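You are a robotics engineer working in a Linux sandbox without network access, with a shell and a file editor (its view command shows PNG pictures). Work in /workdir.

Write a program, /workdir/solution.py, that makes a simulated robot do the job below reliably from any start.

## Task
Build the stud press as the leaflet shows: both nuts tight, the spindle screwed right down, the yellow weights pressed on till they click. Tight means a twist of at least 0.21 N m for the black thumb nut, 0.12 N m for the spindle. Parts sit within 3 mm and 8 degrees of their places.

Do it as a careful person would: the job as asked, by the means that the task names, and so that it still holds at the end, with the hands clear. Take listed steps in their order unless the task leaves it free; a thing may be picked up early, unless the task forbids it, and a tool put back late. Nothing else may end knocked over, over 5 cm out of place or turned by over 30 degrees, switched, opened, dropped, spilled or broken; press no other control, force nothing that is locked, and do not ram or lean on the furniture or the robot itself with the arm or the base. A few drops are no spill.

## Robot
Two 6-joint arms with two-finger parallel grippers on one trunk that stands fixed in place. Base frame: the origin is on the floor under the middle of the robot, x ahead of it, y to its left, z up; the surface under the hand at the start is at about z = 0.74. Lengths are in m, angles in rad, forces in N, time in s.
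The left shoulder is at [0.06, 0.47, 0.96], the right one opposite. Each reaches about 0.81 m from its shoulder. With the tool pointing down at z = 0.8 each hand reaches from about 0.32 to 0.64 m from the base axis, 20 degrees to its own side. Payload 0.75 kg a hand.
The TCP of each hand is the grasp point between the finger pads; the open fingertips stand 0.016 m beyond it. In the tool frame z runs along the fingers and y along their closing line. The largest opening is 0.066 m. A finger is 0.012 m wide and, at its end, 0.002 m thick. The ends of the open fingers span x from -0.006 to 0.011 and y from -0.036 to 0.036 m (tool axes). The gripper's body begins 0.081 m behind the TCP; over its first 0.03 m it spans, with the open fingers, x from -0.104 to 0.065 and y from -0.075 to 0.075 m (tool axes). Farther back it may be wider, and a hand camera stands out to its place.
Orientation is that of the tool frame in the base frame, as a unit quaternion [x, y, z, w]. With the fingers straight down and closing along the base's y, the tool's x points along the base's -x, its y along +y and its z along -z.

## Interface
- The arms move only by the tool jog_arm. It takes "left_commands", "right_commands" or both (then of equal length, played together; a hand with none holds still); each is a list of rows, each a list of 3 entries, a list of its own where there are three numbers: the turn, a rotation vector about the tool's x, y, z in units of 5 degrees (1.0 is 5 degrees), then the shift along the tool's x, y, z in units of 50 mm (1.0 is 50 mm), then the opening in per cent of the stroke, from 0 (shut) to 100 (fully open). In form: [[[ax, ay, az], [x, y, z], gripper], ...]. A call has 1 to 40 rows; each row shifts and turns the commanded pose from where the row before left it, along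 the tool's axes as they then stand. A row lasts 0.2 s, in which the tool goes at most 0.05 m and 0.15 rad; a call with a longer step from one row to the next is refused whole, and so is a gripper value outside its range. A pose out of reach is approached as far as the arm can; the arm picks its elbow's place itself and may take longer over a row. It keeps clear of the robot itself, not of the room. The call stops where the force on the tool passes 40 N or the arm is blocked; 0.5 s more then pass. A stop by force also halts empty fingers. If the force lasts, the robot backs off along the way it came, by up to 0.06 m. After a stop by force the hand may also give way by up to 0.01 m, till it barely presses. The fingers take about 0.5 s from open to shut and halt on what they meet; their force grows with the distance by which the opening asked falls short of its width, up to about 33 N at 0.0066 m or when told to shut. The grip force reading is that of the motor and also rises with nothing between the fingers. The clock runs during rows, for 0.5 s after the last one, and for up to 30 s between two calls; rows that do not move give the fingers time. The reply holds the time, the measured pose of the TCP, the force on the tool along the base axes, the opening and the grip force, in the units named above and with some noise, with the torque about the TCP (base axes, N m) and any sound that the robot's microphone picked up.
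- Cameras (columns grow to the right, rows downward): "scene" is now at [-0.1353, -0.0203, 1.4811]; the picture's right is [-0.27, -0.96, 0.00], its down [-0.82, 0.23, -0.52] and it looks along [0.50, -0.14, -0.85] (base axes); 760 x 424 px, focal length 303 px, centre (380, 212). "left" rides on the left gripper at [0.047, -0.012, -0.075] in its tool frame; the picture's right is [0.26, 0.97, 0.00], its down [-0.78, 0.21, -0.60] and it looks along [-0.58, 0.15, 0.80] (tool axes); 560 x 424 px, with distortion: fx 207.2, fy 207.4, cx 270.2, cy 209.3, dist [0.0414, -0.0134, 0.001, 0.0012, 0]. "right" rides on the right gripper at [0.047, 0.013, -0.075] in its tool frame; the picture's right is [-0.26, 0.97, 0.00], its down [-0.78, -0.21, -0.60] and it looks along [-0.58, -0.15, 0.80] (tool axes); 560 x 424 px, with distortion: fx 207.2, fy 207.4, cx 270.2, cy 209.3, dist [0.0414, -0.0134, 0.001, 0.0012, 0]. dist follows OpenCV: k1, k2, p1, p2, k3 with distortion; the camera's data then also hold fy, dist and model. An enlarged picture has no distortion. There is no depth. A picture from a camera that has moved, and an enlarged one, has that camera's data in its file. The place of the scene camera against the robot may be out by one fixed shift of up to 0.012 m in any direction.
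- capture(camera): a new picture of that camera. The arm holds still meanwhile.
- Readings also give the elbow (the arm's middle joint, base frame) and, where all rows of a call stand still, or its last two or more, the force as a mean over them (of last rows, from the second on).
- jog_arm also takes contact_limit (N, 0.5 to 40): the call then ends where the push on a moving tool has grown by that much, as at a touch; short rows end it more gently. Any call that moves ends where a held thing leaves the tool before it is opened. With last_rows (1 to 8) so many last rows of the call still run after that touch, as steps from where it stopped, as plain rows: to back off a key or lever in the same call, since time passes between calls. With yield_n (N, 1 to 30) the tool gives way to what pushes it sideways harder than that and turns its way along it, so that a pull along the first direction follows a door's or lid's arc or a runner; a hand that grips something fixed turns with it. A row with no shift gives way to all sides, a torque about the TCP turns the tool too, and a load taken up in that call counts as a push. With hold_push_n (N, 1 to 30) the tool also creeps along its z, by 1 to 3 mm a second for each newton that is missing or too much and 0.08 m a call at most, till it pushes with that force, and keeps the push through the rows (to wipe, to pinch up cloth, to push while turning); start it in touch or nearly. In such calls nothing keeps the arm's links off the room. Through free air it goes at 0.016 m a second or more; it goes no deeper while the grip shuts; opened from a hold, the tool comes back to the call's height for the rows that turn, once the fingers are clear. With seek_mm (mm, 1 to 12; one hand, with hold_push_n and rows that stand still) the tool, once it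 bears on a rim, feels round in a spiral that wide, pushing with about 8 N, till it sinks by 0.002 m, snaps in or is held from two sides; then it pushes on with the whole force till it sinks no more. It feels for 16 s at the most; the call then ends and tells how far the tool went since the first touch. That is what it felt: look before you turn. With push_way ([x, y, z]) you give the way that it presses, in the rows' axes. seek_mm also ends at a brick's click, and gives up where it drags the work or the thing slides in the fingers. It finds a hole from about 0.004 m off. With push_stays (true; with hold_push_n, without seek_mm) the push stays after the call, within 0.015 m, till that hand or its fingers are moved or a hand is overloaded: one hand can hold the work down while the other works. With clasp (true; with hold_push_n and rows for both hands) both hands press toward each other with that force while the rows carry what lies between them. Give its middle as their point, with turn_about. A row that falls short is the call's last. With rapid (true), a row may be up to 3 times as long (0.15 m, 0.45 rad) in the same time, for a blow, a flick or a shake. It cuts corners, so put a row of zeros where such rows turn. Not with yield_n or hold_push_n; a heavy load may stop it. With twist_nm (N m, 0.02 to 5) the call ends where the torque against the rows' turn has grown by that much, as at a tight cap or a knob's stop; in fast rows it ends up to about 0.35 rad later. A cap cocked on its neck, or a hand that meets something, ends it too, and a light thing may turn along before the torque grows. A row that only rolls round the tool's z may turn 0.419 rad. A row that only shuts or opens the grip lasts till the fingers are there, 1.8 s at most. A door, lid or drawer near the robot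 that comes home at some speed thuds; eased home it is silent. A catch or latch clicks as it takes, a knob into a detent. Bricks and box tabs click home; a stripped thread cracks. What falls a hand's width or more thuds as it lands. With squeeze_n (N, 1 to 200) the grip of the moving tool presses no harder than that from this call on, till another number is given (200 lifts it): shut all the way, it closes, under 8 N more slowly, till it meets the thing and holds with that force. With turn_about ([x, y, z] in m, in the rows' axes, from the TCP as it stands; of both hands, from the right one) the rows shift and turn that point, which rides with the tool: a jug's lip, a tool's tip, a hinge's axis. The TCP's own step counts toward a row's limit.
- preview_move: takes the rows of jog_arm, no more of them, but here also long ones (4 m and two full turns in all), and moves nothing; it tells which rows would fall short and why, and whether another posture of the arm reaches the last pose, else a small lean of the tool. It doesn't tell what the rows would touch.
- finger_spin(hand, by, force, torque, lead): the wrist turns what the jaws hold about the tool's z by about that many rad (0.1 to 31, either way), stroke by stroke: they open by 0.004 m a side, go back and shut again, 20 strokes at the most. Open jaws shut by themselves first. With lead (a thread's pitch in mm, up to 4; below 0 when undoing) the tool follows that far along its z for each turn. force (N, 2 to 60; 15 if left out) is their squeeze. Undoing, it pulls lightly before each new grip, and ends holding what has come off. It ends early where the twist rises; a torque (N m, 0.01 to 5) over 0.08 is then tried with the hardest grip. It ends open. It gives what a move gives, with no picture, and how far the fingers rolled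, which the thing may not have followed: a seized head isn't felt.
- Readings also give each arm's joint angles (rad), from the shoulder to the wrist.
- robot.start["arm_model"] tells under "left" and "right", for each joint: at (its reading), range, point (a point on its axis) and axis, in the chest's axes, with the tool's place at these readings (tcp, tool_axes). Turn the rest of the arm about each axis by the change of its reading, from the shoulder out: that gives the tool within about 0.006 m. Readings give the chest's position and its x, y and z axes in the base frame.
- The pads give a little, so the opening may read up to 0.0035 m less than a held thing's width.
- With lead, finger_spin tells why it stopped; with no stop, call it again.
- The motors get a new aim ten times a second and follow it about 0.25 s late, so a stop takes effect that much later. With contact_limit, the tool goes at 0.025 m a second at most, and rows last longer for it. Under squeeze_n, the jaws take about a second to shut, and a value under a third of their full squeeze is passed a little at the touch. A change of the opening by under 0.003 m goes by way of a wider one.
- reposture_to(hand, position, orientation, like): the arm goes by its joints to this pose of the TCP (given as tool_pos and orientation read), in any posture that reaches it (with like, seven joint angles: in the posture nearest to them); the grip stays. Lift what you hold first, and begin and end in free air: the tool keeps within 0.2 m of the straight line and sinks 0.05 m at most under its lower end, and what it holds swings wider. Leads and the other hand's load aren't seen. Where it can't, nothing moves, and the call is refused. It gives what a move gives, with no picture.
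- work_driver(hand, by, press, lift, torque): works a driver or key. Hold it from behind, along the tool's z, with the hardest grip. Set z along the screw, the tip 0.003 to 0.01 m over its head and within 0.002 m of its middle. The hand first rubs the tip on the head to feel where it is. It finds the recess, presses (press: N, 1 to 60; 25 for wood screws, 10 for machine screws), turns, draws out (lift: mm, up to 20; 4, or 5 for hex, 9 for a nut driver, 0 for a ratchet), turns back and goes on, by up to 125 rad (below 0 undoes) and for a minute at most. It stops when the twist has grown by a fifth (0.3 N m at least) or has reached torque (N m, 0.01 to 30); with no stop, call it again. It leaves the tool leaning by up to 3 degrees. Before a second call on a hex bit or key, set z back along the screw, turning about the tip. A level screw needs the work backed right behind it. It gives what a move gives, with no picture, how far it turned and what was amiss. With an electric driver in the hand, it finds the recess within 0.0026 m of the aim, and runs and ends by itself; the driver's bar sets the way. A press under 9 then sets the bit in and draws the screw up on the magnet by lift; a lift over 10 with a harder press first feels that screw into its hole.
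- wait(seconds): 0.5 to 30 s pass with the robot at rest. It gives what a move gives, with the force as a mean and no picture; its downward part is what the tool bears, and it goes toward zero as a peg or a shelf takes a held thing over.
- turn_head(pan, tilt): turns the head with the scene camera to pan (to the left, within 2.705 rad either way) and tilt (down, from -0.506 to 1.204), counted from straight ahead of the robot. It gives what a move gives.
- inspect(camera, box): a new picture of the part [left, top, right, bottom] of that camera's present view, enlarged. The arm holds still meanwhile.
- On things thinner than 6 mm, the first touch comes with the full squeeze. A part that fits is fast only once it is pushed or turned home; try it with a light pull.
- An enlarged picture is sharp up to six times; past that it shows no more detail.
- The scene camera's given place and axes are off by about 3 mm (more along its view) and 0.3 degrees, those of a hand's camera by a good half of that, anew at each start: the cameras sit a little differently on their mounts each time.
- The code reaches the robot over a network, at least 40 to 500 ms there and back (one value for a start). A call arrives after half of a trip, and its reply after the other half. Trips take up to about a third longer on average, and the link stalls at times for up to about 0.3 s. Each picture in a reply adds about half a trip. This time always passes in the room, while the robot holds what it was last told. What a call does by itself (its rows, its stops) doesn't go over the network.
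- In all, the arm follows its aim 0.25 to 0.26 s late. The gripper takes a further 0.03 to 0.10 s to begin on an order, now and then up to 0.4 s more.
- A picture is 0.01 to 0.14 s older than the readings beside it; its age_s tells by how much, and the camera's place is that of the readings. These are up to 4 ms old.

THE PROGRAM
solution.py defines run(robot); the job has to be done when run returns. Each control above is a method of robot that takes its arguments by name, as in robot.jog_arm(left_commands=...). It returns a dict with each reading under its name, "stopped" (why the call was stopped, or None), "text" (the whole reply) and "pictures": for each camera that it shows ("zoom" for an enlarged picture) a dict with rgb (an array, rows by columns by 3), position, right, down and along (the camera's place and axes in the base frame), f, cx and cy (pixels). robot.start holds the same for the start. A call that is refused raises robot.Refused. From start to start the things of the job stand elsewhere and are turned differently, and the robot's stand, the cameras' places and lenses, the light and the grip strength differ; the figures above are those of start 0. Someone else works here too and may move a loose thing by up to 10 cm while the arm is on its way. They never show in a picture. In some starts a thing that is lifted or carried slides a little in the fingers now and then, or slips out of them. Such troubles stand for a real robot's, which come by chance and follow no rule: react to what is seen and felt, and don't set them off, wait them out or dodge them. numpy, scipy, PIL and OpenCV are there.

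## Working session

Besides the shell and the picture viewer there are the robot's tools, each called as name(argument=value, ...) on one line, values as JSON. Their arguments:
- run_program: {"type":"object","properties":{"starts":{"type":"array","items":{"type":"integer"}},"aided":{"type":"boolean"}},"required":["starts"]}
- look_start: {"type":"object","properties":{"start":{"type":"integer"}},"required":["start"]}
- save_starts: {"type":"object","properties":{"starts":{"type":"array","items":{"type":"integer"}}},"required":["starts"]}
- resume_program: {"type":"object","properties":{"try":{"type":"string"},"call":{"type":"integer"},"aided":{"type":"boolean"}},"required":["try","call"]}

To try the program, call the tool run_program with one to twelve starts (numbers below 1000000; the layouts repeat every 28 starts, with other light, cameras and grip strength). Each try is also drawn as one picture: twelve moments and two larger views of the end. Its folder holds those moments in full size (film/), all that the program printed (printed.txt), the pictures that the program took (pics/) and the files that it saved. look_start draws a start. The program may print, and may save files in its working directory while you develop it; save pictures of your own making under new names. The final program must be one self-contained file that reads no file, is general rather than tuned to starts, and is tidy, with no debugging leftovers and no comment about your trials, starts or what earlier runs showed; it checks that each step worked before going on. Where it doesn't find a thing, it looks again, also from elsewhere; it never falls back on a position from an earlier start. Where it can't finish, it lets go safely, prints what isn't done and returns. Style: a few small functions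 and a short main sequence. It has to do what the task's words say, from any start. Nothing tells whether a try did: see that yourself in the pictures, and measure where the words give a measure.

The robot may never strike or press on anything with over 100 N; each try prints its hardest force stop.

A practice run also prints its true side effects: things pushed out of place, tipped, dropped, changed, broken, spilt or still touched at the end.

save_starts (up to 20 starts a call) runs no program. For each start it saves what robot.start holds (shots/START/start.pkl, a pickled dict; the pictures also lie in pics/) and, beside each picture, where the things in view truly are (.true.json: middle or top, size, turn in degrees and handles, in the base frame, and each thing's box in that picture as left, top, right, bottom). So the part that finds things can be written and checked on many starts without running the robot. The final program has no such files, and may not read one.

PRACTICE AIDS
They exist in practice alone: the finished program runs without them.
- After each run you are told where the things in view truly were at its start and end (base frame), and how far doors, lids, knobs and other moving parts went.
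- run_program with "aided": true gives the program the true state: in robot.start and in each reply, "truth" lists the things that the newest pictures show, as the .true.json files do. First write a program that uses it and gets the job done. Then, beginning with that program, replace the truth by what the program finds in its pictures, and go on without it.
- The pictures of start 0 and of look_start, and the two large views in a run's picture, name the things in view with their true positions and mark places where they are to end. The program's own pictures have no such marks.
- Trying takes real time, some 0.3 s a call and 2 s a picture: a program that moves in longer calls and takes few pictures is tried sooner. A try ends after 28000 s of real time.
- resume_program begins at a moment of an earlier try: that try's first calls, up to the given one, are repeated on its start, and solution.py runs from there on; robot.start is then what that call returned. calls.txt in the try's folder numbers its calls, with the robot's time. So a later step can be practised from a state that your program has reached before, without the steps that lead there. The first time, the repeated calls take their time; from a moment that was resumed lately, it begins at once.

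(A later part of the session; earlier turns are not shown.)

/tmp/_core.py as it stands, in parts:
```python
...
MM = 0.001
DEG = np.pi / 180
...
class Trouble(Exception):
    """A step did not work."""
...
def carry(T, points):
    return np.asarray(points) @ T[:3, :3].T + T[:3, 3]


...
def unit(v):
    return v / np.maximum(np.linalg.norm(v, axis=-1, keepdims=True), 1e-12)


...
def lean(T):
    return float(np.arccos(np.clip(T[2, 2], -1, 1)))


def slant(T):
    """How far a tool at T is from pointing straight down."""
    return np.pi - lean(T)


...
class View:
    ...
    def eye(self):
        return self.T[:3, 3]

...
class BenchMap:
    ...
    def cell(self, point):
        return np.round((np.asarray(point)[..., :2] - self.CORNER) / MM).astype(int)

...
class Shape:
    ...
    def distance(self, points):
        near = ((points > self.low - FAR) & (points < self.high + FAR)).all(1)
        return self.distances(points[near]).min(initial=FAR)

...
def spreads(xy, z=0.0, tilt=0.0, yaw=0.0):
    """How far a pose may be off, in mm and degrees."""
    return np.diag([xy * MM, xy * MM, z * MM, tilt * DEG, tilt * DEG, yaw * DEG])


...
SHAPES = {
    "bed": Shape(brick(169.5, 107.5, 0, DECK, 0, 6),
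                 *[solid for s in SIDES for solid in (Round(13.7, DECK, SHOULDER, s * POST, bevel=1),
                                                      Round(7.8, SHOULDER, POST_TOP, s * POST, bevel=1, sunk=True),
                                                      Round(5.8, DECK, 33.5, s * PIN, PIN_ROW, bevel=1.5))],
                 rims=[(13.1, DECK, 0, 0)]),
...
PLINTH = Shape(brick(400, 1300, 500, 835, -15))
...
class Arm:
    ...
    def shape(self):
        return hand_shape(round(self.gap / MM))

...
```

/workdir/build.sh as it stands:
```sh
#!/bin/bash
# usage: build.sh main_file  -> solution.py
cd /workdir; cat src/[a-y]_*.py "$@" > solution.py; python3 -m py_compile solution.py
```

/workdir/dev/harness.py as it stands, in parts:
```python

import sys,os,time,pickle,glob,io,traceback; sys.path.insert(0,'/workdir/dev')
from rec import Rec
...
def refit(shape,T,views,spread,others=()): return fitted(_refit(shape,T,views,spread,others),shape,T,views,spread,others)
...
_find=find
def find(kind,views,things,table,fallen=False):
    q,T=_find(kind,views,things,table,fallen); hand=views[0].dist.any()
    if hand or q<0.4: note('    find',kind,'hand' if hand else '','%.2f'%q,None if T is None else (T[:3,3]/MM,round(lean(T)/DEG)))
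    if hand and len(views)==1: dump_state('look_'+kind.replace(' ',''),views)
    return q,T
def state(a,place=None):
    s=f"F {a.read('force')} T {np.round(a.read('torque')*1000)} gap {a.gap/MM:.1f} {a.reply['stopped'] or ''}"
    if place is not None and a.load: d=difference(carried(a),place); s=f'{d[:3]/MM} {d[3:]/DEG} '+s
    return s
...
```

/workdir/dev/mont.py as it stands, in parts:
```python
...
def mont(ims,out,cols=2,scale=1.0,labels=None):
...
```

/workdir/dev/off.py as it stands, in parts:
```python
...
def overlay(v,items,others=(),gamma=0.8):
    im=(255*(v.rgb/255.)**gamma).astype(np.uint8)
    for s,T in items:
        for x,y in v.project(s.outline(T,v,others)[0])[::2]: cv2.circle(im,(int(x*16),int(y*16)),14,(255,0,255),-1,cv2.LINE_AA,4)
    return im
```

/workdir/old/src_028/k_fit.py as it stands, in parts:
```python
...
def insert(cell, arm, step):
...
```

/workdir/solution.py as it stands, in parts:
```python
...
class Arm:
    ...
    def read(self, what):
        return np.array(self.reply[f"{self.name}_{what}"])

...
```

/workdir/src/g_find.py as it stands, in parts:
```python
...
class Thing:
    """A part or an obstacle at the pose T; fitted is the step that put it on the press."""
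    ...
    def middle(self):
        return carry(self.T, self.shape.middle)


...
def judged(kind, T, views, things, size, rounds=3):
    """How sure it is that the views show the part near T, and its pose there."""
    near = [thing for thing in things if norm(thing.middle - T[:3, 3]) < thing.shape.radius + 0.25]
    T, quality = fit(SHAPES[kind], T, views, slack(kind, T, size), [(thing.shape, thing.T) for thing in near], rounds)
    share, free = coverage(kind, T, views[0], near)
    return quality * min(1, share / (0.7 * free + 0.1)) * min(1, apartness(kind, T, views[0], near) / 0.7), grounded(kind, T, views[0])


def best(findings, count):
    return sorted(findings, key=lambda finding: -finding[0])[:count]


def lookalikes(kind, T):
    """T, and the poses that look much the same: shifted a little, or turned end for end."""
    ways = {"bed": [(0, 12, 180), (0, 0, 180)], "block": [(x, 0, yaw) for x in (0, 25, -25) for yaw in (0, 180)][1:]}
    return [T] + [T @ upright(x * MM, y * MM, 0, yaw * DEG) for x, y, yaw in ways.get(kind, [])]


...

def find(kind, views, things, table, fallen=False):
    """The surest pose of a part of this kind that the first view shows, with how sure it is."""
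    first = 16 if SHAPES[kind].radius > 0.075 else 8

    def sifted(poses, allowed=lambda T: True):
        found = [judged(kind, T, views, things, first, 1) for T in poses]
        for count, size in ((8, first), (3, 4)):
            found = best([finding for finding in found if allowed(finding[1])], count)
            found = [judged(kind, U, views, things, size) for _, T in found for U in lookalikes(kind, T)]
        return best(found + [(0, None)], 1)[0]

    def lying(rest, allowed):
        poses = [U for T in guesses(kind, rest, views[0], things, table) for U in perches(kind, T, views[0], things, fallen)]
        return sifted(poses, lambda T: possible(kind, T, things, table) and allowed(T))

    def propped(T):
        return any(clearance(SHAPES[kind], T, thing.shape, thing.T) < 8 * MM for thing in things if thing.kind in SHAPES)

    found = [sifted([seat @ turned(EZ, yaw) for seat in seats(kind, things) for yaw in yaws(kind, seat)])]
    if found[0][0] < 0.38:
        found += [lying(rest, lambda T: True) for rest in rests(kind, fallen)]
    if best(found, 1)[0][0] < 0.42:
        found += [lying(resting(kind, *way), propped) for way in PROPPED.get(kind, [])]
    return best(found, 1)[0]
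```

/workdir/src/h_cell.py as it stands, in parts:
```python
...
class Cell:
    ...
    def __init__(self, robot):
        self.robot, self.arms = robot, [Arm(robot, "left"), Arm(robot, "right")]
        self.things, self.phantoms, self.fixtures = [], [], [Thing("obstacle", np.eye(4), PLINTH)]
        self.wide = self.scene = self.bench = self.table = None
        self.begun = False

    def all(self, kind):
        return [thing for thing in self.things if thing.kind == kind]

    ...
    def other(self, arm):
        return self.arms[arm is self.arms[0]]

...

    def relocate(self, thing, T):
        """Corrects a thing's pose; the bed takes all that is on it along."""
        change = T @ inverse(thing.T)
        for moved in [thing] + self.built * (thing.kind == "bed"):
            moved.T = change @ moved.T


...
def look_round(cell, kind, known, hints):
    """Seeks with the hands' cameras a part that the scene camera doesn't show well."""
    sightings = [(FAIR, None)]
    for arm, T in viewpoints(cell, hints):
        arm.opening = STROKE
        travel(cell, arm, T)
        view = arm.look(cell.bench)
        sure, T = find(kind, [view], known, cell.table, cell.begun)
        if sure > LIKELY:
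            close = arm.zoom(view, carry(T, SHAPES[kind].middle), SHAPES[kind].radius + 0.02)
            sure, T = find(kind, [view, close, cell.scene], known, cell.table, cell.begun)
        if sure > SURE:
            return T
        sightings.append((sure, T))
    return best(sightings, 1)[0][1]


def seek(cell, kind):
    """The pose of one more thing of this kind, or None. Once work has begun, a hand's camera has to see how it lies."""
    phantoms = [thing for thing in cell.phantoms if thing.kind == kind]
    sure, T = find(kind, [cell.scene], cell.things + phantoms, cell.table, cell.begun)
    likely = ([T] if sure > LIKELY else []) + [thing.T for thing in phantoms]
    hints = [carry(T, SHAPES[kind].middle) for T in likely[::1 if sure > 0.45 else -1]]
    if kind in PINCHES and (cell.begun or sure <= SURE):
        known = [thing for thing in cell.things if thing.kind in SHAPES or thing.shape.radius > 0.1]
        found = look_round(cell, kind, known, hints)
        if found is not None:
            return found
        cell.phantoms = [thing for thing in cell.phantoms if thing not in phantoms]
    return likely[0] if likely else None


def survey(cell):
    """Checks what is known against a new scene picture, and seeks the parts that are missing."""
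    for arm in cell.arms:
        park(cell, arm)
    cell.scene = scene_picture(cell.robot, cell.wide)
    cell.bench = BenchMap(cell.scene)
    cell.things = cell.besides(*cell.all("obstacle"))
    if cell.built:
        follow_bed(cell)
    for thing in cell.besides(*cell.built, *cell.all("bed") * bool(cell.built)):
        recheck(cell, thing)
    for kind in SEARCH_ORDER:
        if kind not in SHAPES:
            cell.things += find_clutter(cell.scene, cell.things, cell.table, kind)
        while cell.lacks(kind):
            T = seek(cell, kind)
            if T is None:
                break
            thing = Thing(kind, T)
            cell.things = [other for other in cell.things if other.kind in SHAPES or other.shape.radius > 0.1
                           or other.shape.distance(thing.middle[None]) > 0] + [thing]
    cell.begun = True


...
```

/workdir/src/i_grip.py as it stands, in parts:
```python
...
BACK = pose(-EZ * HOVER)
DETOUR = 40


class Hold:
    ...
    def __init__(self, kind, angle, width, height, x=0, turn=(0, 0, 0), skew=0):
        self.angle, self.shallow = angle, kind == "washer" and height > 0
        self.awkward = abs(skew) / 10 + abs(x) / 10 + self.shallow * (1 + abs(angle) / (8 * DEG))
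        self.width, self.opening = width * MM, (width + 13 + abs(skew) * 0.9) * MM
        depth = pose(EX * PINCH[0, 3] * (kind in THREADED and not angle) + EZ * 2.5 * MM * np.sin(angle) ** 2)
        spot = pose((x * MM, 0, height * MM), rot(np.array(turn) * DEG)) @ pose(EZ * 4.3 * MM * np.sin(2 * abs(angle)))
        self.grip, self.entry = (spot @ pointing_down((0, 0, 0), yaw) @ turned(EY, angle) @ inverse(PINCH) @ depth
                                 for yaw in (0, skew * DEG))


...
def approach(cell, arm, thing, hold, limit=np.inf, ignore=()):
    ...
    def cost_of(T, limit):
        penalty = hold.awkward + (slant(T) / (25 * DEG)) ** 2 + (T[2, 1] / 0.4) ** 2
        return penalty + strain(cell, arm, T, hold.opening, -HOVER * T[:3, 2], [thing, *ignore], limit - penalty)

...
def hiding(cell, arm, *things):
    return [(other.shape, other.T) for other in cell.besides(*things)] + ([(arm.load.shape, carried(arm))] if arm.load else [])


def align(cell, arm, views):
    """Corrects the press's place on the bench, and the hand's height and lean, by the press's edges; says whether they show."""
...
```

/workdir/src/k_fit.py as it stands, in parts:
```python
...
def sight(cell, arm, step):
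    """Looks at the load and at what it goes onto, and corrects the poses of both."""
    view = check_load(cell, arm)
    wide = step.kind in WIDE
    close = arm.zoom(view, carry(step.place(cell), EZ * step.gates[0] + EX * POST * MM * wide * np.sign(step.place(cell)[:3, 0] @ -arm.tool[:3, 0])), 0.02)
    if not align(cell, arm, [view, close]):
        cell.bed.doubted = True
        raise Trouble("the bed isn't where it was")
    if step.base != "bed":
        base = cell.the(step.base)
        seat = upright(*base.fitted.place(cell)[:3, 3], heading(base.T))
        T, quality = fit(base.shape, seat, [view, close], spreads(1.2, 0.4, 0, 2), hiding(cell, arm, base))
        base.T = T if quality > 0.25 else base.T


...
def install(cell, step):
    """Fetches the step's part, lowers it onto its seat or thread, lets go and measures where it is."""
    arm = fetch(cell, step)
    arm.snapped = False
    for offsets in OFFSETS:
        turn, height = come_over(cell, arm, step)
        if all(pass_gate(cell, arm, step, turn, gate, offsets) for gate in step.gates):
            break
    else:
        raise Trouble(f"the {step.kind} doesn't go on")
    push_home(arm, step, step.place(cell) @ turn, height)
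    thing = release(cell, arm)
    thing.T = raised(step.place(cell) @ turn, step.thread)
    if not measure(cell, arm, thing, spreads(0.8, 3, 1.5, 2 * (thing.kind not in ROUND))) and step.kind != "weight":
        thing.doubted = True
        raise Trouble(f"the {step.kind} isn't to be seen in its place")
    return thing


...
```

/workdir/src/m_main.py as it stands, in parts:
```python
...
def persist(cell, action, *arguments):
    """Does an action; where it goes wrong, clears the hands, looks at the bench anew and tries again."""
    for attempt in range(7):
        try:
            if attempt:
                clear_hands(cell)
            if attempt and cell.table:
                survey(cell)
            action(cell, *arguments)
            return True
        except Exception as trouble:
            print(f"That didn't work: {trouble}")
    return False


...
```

```bash
cd /workdir; cat src/j_bed.py src/l_screw.py; sed -n 1,28p src/a_math.py
```

```text
# ---------------------------------------------------------------- drawing the bed within reach

LEVER = 0.36
PULLS = np.vstack([ring(length, 45) for length in np.arange(0.015, 0.2, 0.015)])


def towed(posts, lead, goals):
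    """Where both posts end when one is drawn straight to each goal and the other trails it."""
    length, pull = 2 * POST * MM, goals - posts[lead]
    way, start = np.arctan2(pull[:, 1], pull[:, 0]), np.arctan2(*(posts[lead] - posts[1 - lead])[1::-1])
    end = way + 2 * np.arctan(np.tan(wrapped(start - way) / 2) * np.exp(-np.linalg.norm(pull, axis=1) / length))
    trailing = goals - length * np.column_stack([np.cos(end), np.sin(end), 0 * end])
    return np.stack([goals, trailing][::1 - 2 * lead], 1)


def bed_at(posts):
    return upright(*posts.mean(0), np.arctan2(*(posts[1] - posts[0])[1::-1]))


def posts_of(T):
    return carry(T, np.outer(SIDES, EX * POST * MM))


def softly(excesses):
    return np.logaddexp(0, np.array(excesses) / (2 * MM)).sum(0) * 2 * MM


def trespass(cell, posts):
    """By how much beds with these posts are over the bench's edge or too near to what stays in its place."""
    middle, along = posts.mean(-2), unit(posts[:, 1] - posts[:, 0])
    low, high = SHAPES["bed"].low, SHAPES["bed"].high
    rim = np.stack([middle + along * x + np.cross(EZ, along) * y
                    for x in np.linspace(low[0], high[0], 5) for y in np.linspace(low[1], high[1], 3)], 1)
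    near = [0.025 - thing.shape.distances(carry(inverse(thing.T), rim.reshape(-1, 3))).reshape(rim.shape[:2]).min(1)
            for thing in cell.all("block") + cell.all("rest")]
    return softly([-0.006 - inset(cell.table, rim).min(1), 0.215 - rim[..., 0].min(1), *near])


def overreach(cell, posts):
    """By how much beds with these posts are out of the arms' reach."""
    left, right = (reach_of(arm, np.concatenate([posts, posts.mean(1, keepdims=True)], 1)).T for arm in cell.arms)
    return softly([*(np.minimum(left, right)[:2] - 0.545), left[2] - 0.548, *(0.3 * (right - [[0.585], [0.585], [0.55]]))])


def misplacement(cell, posts):
    return (overreach(cell, posts[None]) + trespass(cell, posts[None]))[0]


def pull_reach(arm, post, pulls):
    """How far the wrist must reach for these pulls; infinite where their lines pass too far from the weak shoulder joint."""
    lever = abs(np.cross(post - arm.points[1], unit(pulls))[..., 2])
    return np.where(lever < LEVER, np.maximum(reach_of(arm, post), reach_of(arm, post + pulls)) - 0.2 * lever, np.inf)


def tows(cell, posts, count):
    """Some differing tows that bring the bed nearer: the effort, the post that leads, and where both posts end."""
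    found, parts = [], np.array([thing.middle for thing in cell.loose]).reshape(-1, 3)
    for lead in (0, 1):
        backing = PULLS @ unit(posts[1 - lead] - posts[lead])
        reach = np.min([pull_reach(arm, posts[lead], PULLS) for arm in cell.arms], 0)
        able = (reach < 0.61) & (backing < 0.6 * np.linalg.norm(PULLS, axis=1))
        if able.any():
            ends = towed(posts, lead, posts[lead] + PULLS[able])
            met = np.linalg.norm(ends.mean(1)[:, None] - parts, axis=-1) < 0.1
            efforts = (3 * MM + 0.02 * np.linalg.norm(PULLS[able], axis=1) + 0.15 * backing[able].clip(0)
                       + 0.2 * (reach[able] - 0.54).clip(0) + 1.5 * MM * met.sum(1))
            merits = 1 - efforts - overreach(cell, ends) - 5 * trespass(cell, ends)
            found += [(efforts[k], lead, ends[k]) for k in peaks(merits, ends[:, lead], 0.025, count)]
    return found


def prospect(cell, posts, depth):
    """The least that is left of the misplacement after up to depth tows, with their effort."""
    left = misplacement(cell, posts)
    further = tows(cell, posts, 2) if depth and left > 4 * MM else []
    return min([left] + [effort + trespass(cell, end[None])[0] + prospect(cell, end, depth - 1) for effort, _, end in further])


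def tow_grip(cell, lead, swept, ignore):
    """The arm, its poses at the start and the end of a tow with the fingers closing along the pull, and its way up."""
    bed, start = cell.bed, cell.bed.T
    points = [posts_of(there.T)[lead] for there in swept]
    way = np.arctan2(*(points[-1] - points[0])[1::-1])

    def poses(option):
        _, askew, height, angle, side = option
        return [upright(*point[:2], BENCH + height, way + askew + side * np.pi / 2) @ pointing_down((0, 0, 0), tilt=(0, angle))
                @ inverse(PINCH) for point in points]

    def cost_of(option, limit):
        arm, askew, height, angle, _ = option
        cost = (askew / (8 * DEG)) ** 2 + (angle / (40 * DEG)) ** 2 + height / 0.05
        for k in (0, 7, 2, 4):
            bed.T, T = swept[k].T, poses(option)[k]
            if cost < limit:
                cost += strain(cell, arm, T, 0.05, EZ * (0.175 - height), ignore, limit - cost)
        bed.T = start
        return cost

    arms = [arm for arm in cell.arms if pull_reach(arm, points[0], points[-1] - points[0]) < 1]
    angles = np.array([0, 15, -15, 30, -30, 42, -42, 52, -52]) * DEG
    found = easiest(itertools.product(arms, np.array([0, 18, -18]) * DEG, (0.085, 0.06), angles, SIDES), cost_of)[1]
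    return found and (found[0], poses(found)[0], poses(found)[-1], 0.175 - found[2])


def haul(arm, end):
    """Drags what the hand grips straight to end, aiming ahead by as much as the soft arm trails."""
    way, lag, q, stuck = unit((end[:3, 3] - arm.tool[:3, 3]) * (1, 1, 0)), np.zeros(3), arm.q, 0
    while stuck < 4 and arm.gap > 8 * MM:
        left = (end[:3, 3] - arm.tool[:3, 3]) @ way
        aim = arm.drawn_in(pose(end[:3, 3] - way * max(left - 0.016, 0) + lag + EZ * 0.01, end[:3, :3]))
        path = arm.line(aim, q, 0.007)
        if left < 3 * MM or not path or not arm.follow(path, still=1, free=False):
            return
        lag, q = (aim[:3, 3] - arm.tool[:3, 3]) * (1, 1, 0), path[-1]
        lag = unit(lag) * min(norm(lag), 0.055)
        stuck = stuck + 1 if (end[:3, 3] - arm.tool[:3, 3]) @ way > left - 2 * MM else 0


def tow(cell, arm, start, end, rise):
    """Grips a post and draws it until the tool is at end."""
    arm.opening, grip = 0.05, inverse(cell.bed.T) @ start
    travel(cell, arm, raised(start, rise))
    expect(cell, arm, cell.bed, spreads(3, 0, 0, 2))
    arm.move(cell.bed.T @ grip, stride=0.015, still=1)
    arm.settle(cell.bed.T @ grip, 1.5, 3, 2, 3)
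    arm.grip(0)
    arm.stand(2)
    cell.bed.doubted = True
    haul(arm, end)
    arm.follow([arm.q], free=False)
    arm.grip(0.05)
    arm.move(arm.drawn_in(raised(arm.tool, rise)), stride=0.015)


def blocking(cell, swept):
    """The things that beds at these poses come nearer to than is safe, and than the first of them is."""
    rooms = {thing: [clearance(thing.shape, thing.T, bed.shape, bed.T) for bed in swept] for thing in cell.besides(cell.bed)}
    return [thing for thing, room in rooms.items() if min(room) < min(0.018 if thing.kind in PINCHES else 0.012, room[0] - 1 * MM)]


def best_tow(cell):
    """The best tow that a hand can make, if one helps: the post that leads, and the beds along its way."""
    posts = posts_of(cell.bed.T)
    now = misplacement(cell, posts)
    rated = [(effort + trespass(cell, end[None])[0] + 0.04 * misplacement(cell, end) + prospect(cell, end, 2), lead, end)
             for effort, lead, end in tows(cell, posts, 20) if now > 9 * MM]
    for cost, lead, end in sorted(rated, key=lambda item: item[0]):
        swept = [Thing("bed", bed_at(pair)) for pair in towed(posts, lead, np.linspace(posts[lead] + 1e-6, end[lead], 8))]
        things = blocking(cell, swept)
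        if cost < now + 3 * MM and all(thing.kind in PINCHES for thing in things) and tow_grip(cell, lead, swept, things):
            return lead, swept
    return None


def draw_bed_near(cell):
    """Tows the bed by its posts to where both hands can work on it, after clearing its way."""
    for _ in range(10):
        found = best_tow(cell)
        if not found:
            return
        lead, swept = found
        onward = [Thing("bed", upright(*spot, yaw)) for spot in np.linspace(swept[-1].T[:3, 3], (0.32, 0, BENCH), 3)[1:] for yaw in (0, np.pi / 2)]
        for _ in range(8):
            if blocking(cell, swept):
                shift(cell, blocking(cell, swept), keep_out=2 * swept + onward)
        grip = not blocking(cell, swept) and tow_grip(cell, lead, swept, ())
        if grip:
            tow(cell, *grip)
            survey(cell)
    raise Trouble("the bed doesn't come within reach")


# ---------------------------------------------------------------- screwing down

ROLL, LIFT = 2.9, 0.02
TWISTS = {"nut": (0.3, 0.3, 0.3, 0.27, 0.27, 0.27, 0.25, 0.25), "spindle": (0.17,) * 5}


def stroke_start(arm, thing):
    """The readings at which the hand grips a threaded part from above with the most roll ahead of it."""
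    postures = [arm.posture(T @ holds(thing.kind)[0].grip) for T in turns(thing.kind, thing.T)]
    found = min((q for q in postures if q is not None and arm.wound(q) > -ROLL), key=arm.wound, default=None)
    if found is None:
        raise Trouble(f"the {arm.name} hand can't turn the {thing.kind}")
    return found


def height_of(cell, arm, thing):
    """Measures a threaded part; gives its height over its seat."""
    if not measure(cell, arm, thing, spreads(1, 3, 0, 8 * (thing.kind not in ROUND))):
        if thing.T[2, 3] > thing.fitted.place(cell)[2, 3] + thing.fitted.thread - 2 * MM:
            thing.fitted, thing.doubted = None, True
        raise Trouble(f"the {thing.kind} isn't where it was")
    return thing.T[2, 3] - thing.fitted.place(cell)[2, 3]


def stroke(arm, thing, most, rate, twist, **options):
    """From just above, grips a threaded part, turns it on and lets go; says whether that twist was reached.

    With hold_push_n the part is first pressed onto its thread.
    """
    hold, start = holds(thing.kind)[0], stroke_start(arm, thing)
    T = arm.tool_at(start)
    arm.settle(arm.drawn_in(pose(T[:3, 3] + EZ * (LIFT + 2 * MM), arm.tool[:3, :3])), 6, 3.5, 5, 3)
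    arm.roll(arm.wound(start) - arm.wound())
    arm.settle(raised(T, LIFT - 2 * MM), 2.5, 5, 3, 2)
    arm.move(T, stride=0.008)
    arm.settle(T, 1, 1.8, 1.5, 4)
    if arm.tool[2, 3] > T[2, 3] + 5 * MM:
        raise Trouble(f"the fingers don't get down round the {thing.kind}")
    arm.grip(0)
    arm.stand(1)
    if abs(arm.gap - hold.width) > 4 * MM:
        raise Trouble(f"the fingers missed the {thing.kind}")
    if options:
        arm.stand(8, **options)
    before = arm.tool
    arm.roll(min(most, ROLL - arm.wound()), rate, twist_nm=twist, **options)
    reached = "torque" in (arm.reply["stopped"] or "")
    thing.T = raised(thing.T, arm.tool[2, 3] - before[2, 3]) @ turned(EZ, heading(arm.tool) - heading(before))
    arm.grip(hold.opening)
    arm.move(arm.drawn_in(raised(arm.tool, LIFT + 2 * MM + (thing.T @ hold.grip)[2, 3] - arm.tool[2, 3])), stride=0.01)
    return reached


def run_down(cell, arm, thing):
    """Turns a threaded part in long strokes until it meets its seat."""
    height = height_of(cell, arm, thing)
    for _ in range(16):
        push = {"hold_push_n": 3} if height > thing.fitted.thread - 1.5 * MM else {}
        met = stroke(arm, thing, 2 * ROLL if thing.kind in ROUND else np.pi, 0.3, 0.1, **push)
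        height = height_of(cell, arm, thing)
        if met and height < 3 * MM:
            return
    raise Trouble(f"the {thing.kind} doesn't screw down")


def tighten(cell, arm, thing):
    """Short, slow strokes until the twist has been felt twice."""
    felt = 0
    for twist in TWISTS[thing.kind]:
        felt += stroke(arm, thing, 0.45, 0.05, twist)
        height_of(cell, arm, thing)
        if felt == 2:
            return
    raise Trouble(f"the {thing.kind} doesn't get tight")


def line_up(cell, arm, spindle):
    """Tightens the spindle a little more if that brings its handle into line with the cross bar."""
    for _ in range(2):
        short = wrapped(heading(spindle.T) - heading(cell.bed.T), np.pi)
        if 3 * DEG < short < 25 * DEG:
            stroke(arm, spindle, short + 0.08, 0.05, 0.33)
            height_of(cell, arm, spindle)


def screw_down(cell, thing):
    hold = holds(thing.kind)[0]
    arm = min(cell.arms, key=lambda arm: arm.stretch(raised(thing.T @ hold.grip, LIFT)))
    arm.opening = hold.opening
    travel(cell, arm, raised(arm.tool_at(stroke_start(arm, thing)), LIFT))
    run_down(cell, arm, thing)
    tighten(cell, arm, thing)
    if thing.kind == "spindle":
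        line_up(cell, arm, thing)
    thing.T = upright(*thing.fitted.place(cell)[:3, 3], heading(thing.T))
"""Builds the stud press of the leaflet with both arms.

The grain of the bench, mapped once by the scene camera, is the reference by which the hand
cameras find where the hands truly are. Parts are found by colour, measured by fitting their
edges, and looked at again before each grip, in the fingers, and after each fitting.
"""
import itertools
from functools import cached_property, lru_cache

import cv2
import numpy as np
from numpy.linalg import inv as inverse
from scipy.optimize import least_squares
from scipy.spatial import ConvexHull
from scipy.stats import qmc

cv2.setNumThreads(1)
MM = 0.001
DEG = np.pi / 180
BENCH = 0.74
EX, EY, EZ = np.eye(3)


class Trouble(Exception):
    """A step did not work."""


# ---------------------------------------------------------------- poses (4 x 4 matrices)
```

```bash
cd /workdir; cat > /tmp/e.py <<'E'
import sys; sys.path.insert(0,'/workdir/dev'); from ed import sub
sub('i_grip.py','''        align(cell, arm, [view, close])
    T, quality = refit(thing.shape, thing.T, [view, close], spread, hiding(cell, arm, thing))
''','''        align(cell, arm, [view, close])
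    if unit(view.eye - thing.middle)[2] < GRAZING and not spread[2, 2]:
        spread = spread + spreads(0, 1.2)
    T, quality = refit(thing.shape, thing.T, [view, close], spread, hiding(cell, arm, thing))
''')
sub('i_grip.py','''DETOUR = 40
''','''DETOUR = 40
GRAZING = np.sin(33 * DEG)
''')
sub('i_grip.py','''        self.angle, self.shallow = angle, kind == "washer" and height > 0
''','''        self.angle, self.shallow, self.failures = angle, kind == "washer" and height > 0, 0
''')
sub('i_grip.py','''        penalty = hold.awkward + (slant(T)''','''        penalty = hold.awkward + 3 * hold.failures + (slant(T)''')
sub('i_grip.py','''        thing.doubted = True
        raise Trouble(f"the fingers missed the {thing.kind}")
''','''        thing.doubted = True
        hold.failures += 1
        raise Trouble(f"the fingers missed the {thing.kind}")
''')
sub('k_fit.py','''    else:
        raise Trouble(f"the {step.kind} doesn't go on")
''','''    else:
        arm.hold.failures += 1
        raise Trouble(f"the {step.kind} doesn't go on")
''')
sub('m_main.py','range(7)','range(10)')
sub('g_find.py','''def find(kind, views, things, table, fallen=False):
    """The surest pose of a part of this kind that the first view shows, with how sure it is."""
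    first = 16 if SHAPES[kind].radius > 0.075 else 8

    def sifted(poses, allowed=lambda T: True):
        found = [judged(kind, T, views, things, first, 1) for T in poses]
        for count, size in ((8, first), (3, 4)):
            found = best([finding for finding in found if allowed(finding[1])], count)
            found = [judged(kind, U, views, things, size) for _, T in found for U in lookalikes(kind, T)]
''','''def find(kind, views, things, table, fallen=False, strangers=()):
    """The surest pose of a part of this kind that the first view shows, with how sure it is; less so among strangers."""
    first = 16 if SHAPES[kind].radius > 0.075 else 8

    def rated(T, size, rounds=3):
        sure, T = judged(kind, T, views, things, size, rounds)
        return sure * (0.7 if any(other.shape.distance(carry(T, SHAPES[kind].middle[None])) < 0 for other in strangers) else 1), T

    def sifted(poses, allowed=lambda T: True):
        found = [rated(T, first, 1) for T in poses]
        for count, size in ((8, first), (3, 4)):
            found = best([finding for finding in found if allowed(finding[1])], count)
            found = [rated(U, size) for _, T in found for U in lookalikes(kind, T)]
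''')
sub('h_cell.py','''        self.things, self.phantoms, self.fixtures = [], [], [Thing("obstacle", np.eye(4), PLINTH)]
''','''        self.things, self.phantoms, self.strangers, self.fixtures = [], [], [], [Thing("obstacle", np.eye(4), PLINTH)]
''')
sub('h_cell.py','''    def relocate(self, thing, T):''','''    def find(self, kind, views, known):
        return find(kind, views, known, self.table, self.begun, self.strangers)

    def relocate(self, thing, T):''')
sub('h_cell.py','find(kind, [view], known, cell.table, cell.begun)','cell.find(kind, [view], known)')
sub('h_cell.py','find(kind, [view, close, cell.scene], known, cell.table, cell.begun)','cell.find(kind, [view, close, cell.scene], known)')
sub('h_cell.py','find(kind, [cell.scene], cell.things + phantoms, cell.table, cell.begun)','cell.find(kind, [cell.scene], cell.things + phantoms)')
sub('h_cell.py','''    cell.begun = True
''','''    if not cell.begun:
        cell.begun, cell.strangers = True, [thing for thing in cell.all("obstacle") if thing.middle[1] < -0.3]
''')
E
python3 /tmp/e.py; sed -i 's/^def find(kind,views,things,table,fallen=False):/def find(kind,views,things,table,fallen=False,strangers=()):/; s/q,T=_find(kind,views,things,table,fallen);/q,T=_find(kind,views,things,table,fallen,strangers);/' dev/harness.py
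cat > /tmp/a.py <<'E'
from off import *
c0=state(sorted(glob.glob('runs/033_start4/s*_survey.pkl'))[0][5:-4]); st=[t for t in c0.all('obstacle')]
print([(np.round(t.middle[:2],2),round(t.shape.radius,2)) for t in st])
c=state('033_start4/s0523_survey'); v=c.views[0]
known=[t for t in c.things if t.kind in SHAPES and not(t.kind=='bush' and not t.fitted) or t.shape.radius>0.1]
for s in ((),[t for t in st if t.middle[1]<-0.3]):
    q,T=find('bush',[v],known,c.table,True,s); print(q,T[:3,3]/MM,lean(T)/DEG)
im=overlay(v,[(t.shape,t.T) for t in st]); mont([cv2.resize(im,None,fx=.7,fy=.7)],'pics/m.png',1)
E
./py /tmp/a.py 2>&1 | tail -4
```

```text
[(array([0.79, 0.32]), np.float64(0.32)), (array([ 0.81, -0.45]), np.float64(0.32)), (array([ 0.38, -0.52]), np.float64(0.06)), (array([ 0.57, -0.5 ]), np.float64(0.06)), (array([ 0.48, -0.39]), np.float64(0.05)), (array([ 0.52, -0.64]), np.float64(0.04)), (array([ 0.36, -0.39]), np.float64(0.03)), (array([ 0.47, -0.53]), np.float64(0.03)), (array([ 0.48, -0.63]), np.float64(0.03))]
0.4752479327451805 [448.4  -71.62 754.01] 107.0
0.4752479327451805 [448.4  -71.62 754.01] 107.0
```

View /workdir/pics/m.png

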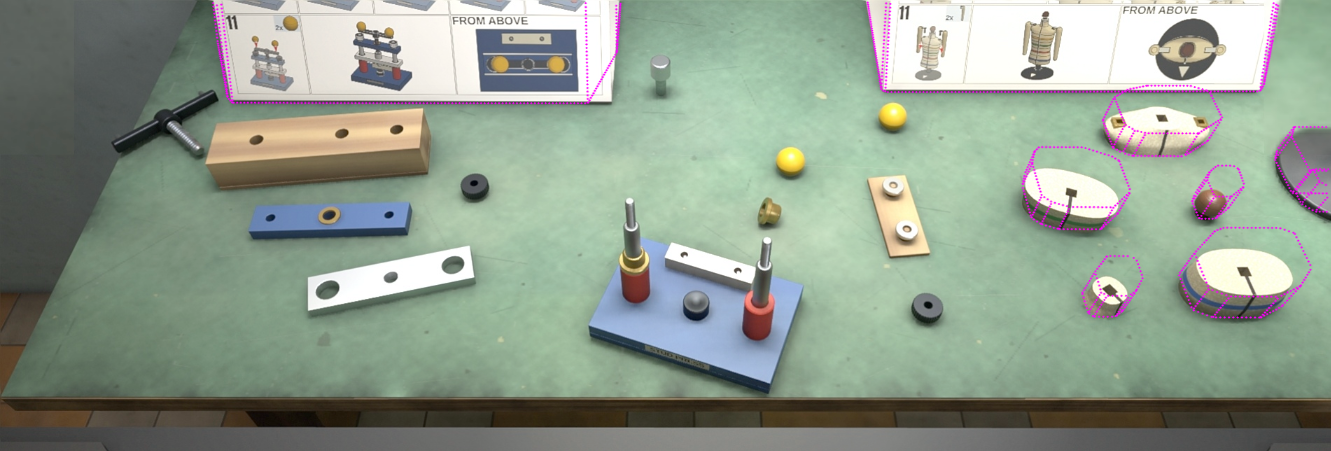

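```bash
cd /workdir; cat > /tmp/e.py <<'E'
import sys; sys.path.insert(0,'/workdir/dev'); from ed import sub
sub('h_cell.py','''    sure, T = cell.find(kind, [cell.scene], cell.things + phantoms)
''','''    known = [thing for thing in cell.things if thing.kind in SHAPES or thing.shape.radius > 0.1]
    sure, T = cell.find(kind, [cell.scene], (known if cell.begun else cell.things) + phantoms)
''')
sub('h_cell.py','''        known = [thing for thing in cell.things if thing.kind in SHAPES or thing.shape.radius > 0.1]
        found = look_round''','''        found = look_round''')
E
python3 /tmp/e.py; sed -i 's/^CAP=.*/CAP=(6,3300)/' dev/harness.py; ./build.sh dev/harness.py; python3 -c "import ast;ast.parse(open('solution.py').read())"; python3 -m pyflakes solution.py 2>&1 | head; N=3 ./py dev/virt.py 5 2>&1 | tail -3; cp -r src old/src_034; df -h /workdir | tail -1
```

```text
python3.13: No module named pyflakes
start 5 bed(34,-11,-106): TOWR0s0>(35,-7,-99;63) TOWL15s0>(32,-4,-74;21) TOWL0s0>(30,-1,-69;0) anvL22 fenR0 sprR-30 | sim 327s cpu 23s []
    close: anvil/put/hand/bed 1.9
/dev/vda        252G  7.0G   75G   9% /
```

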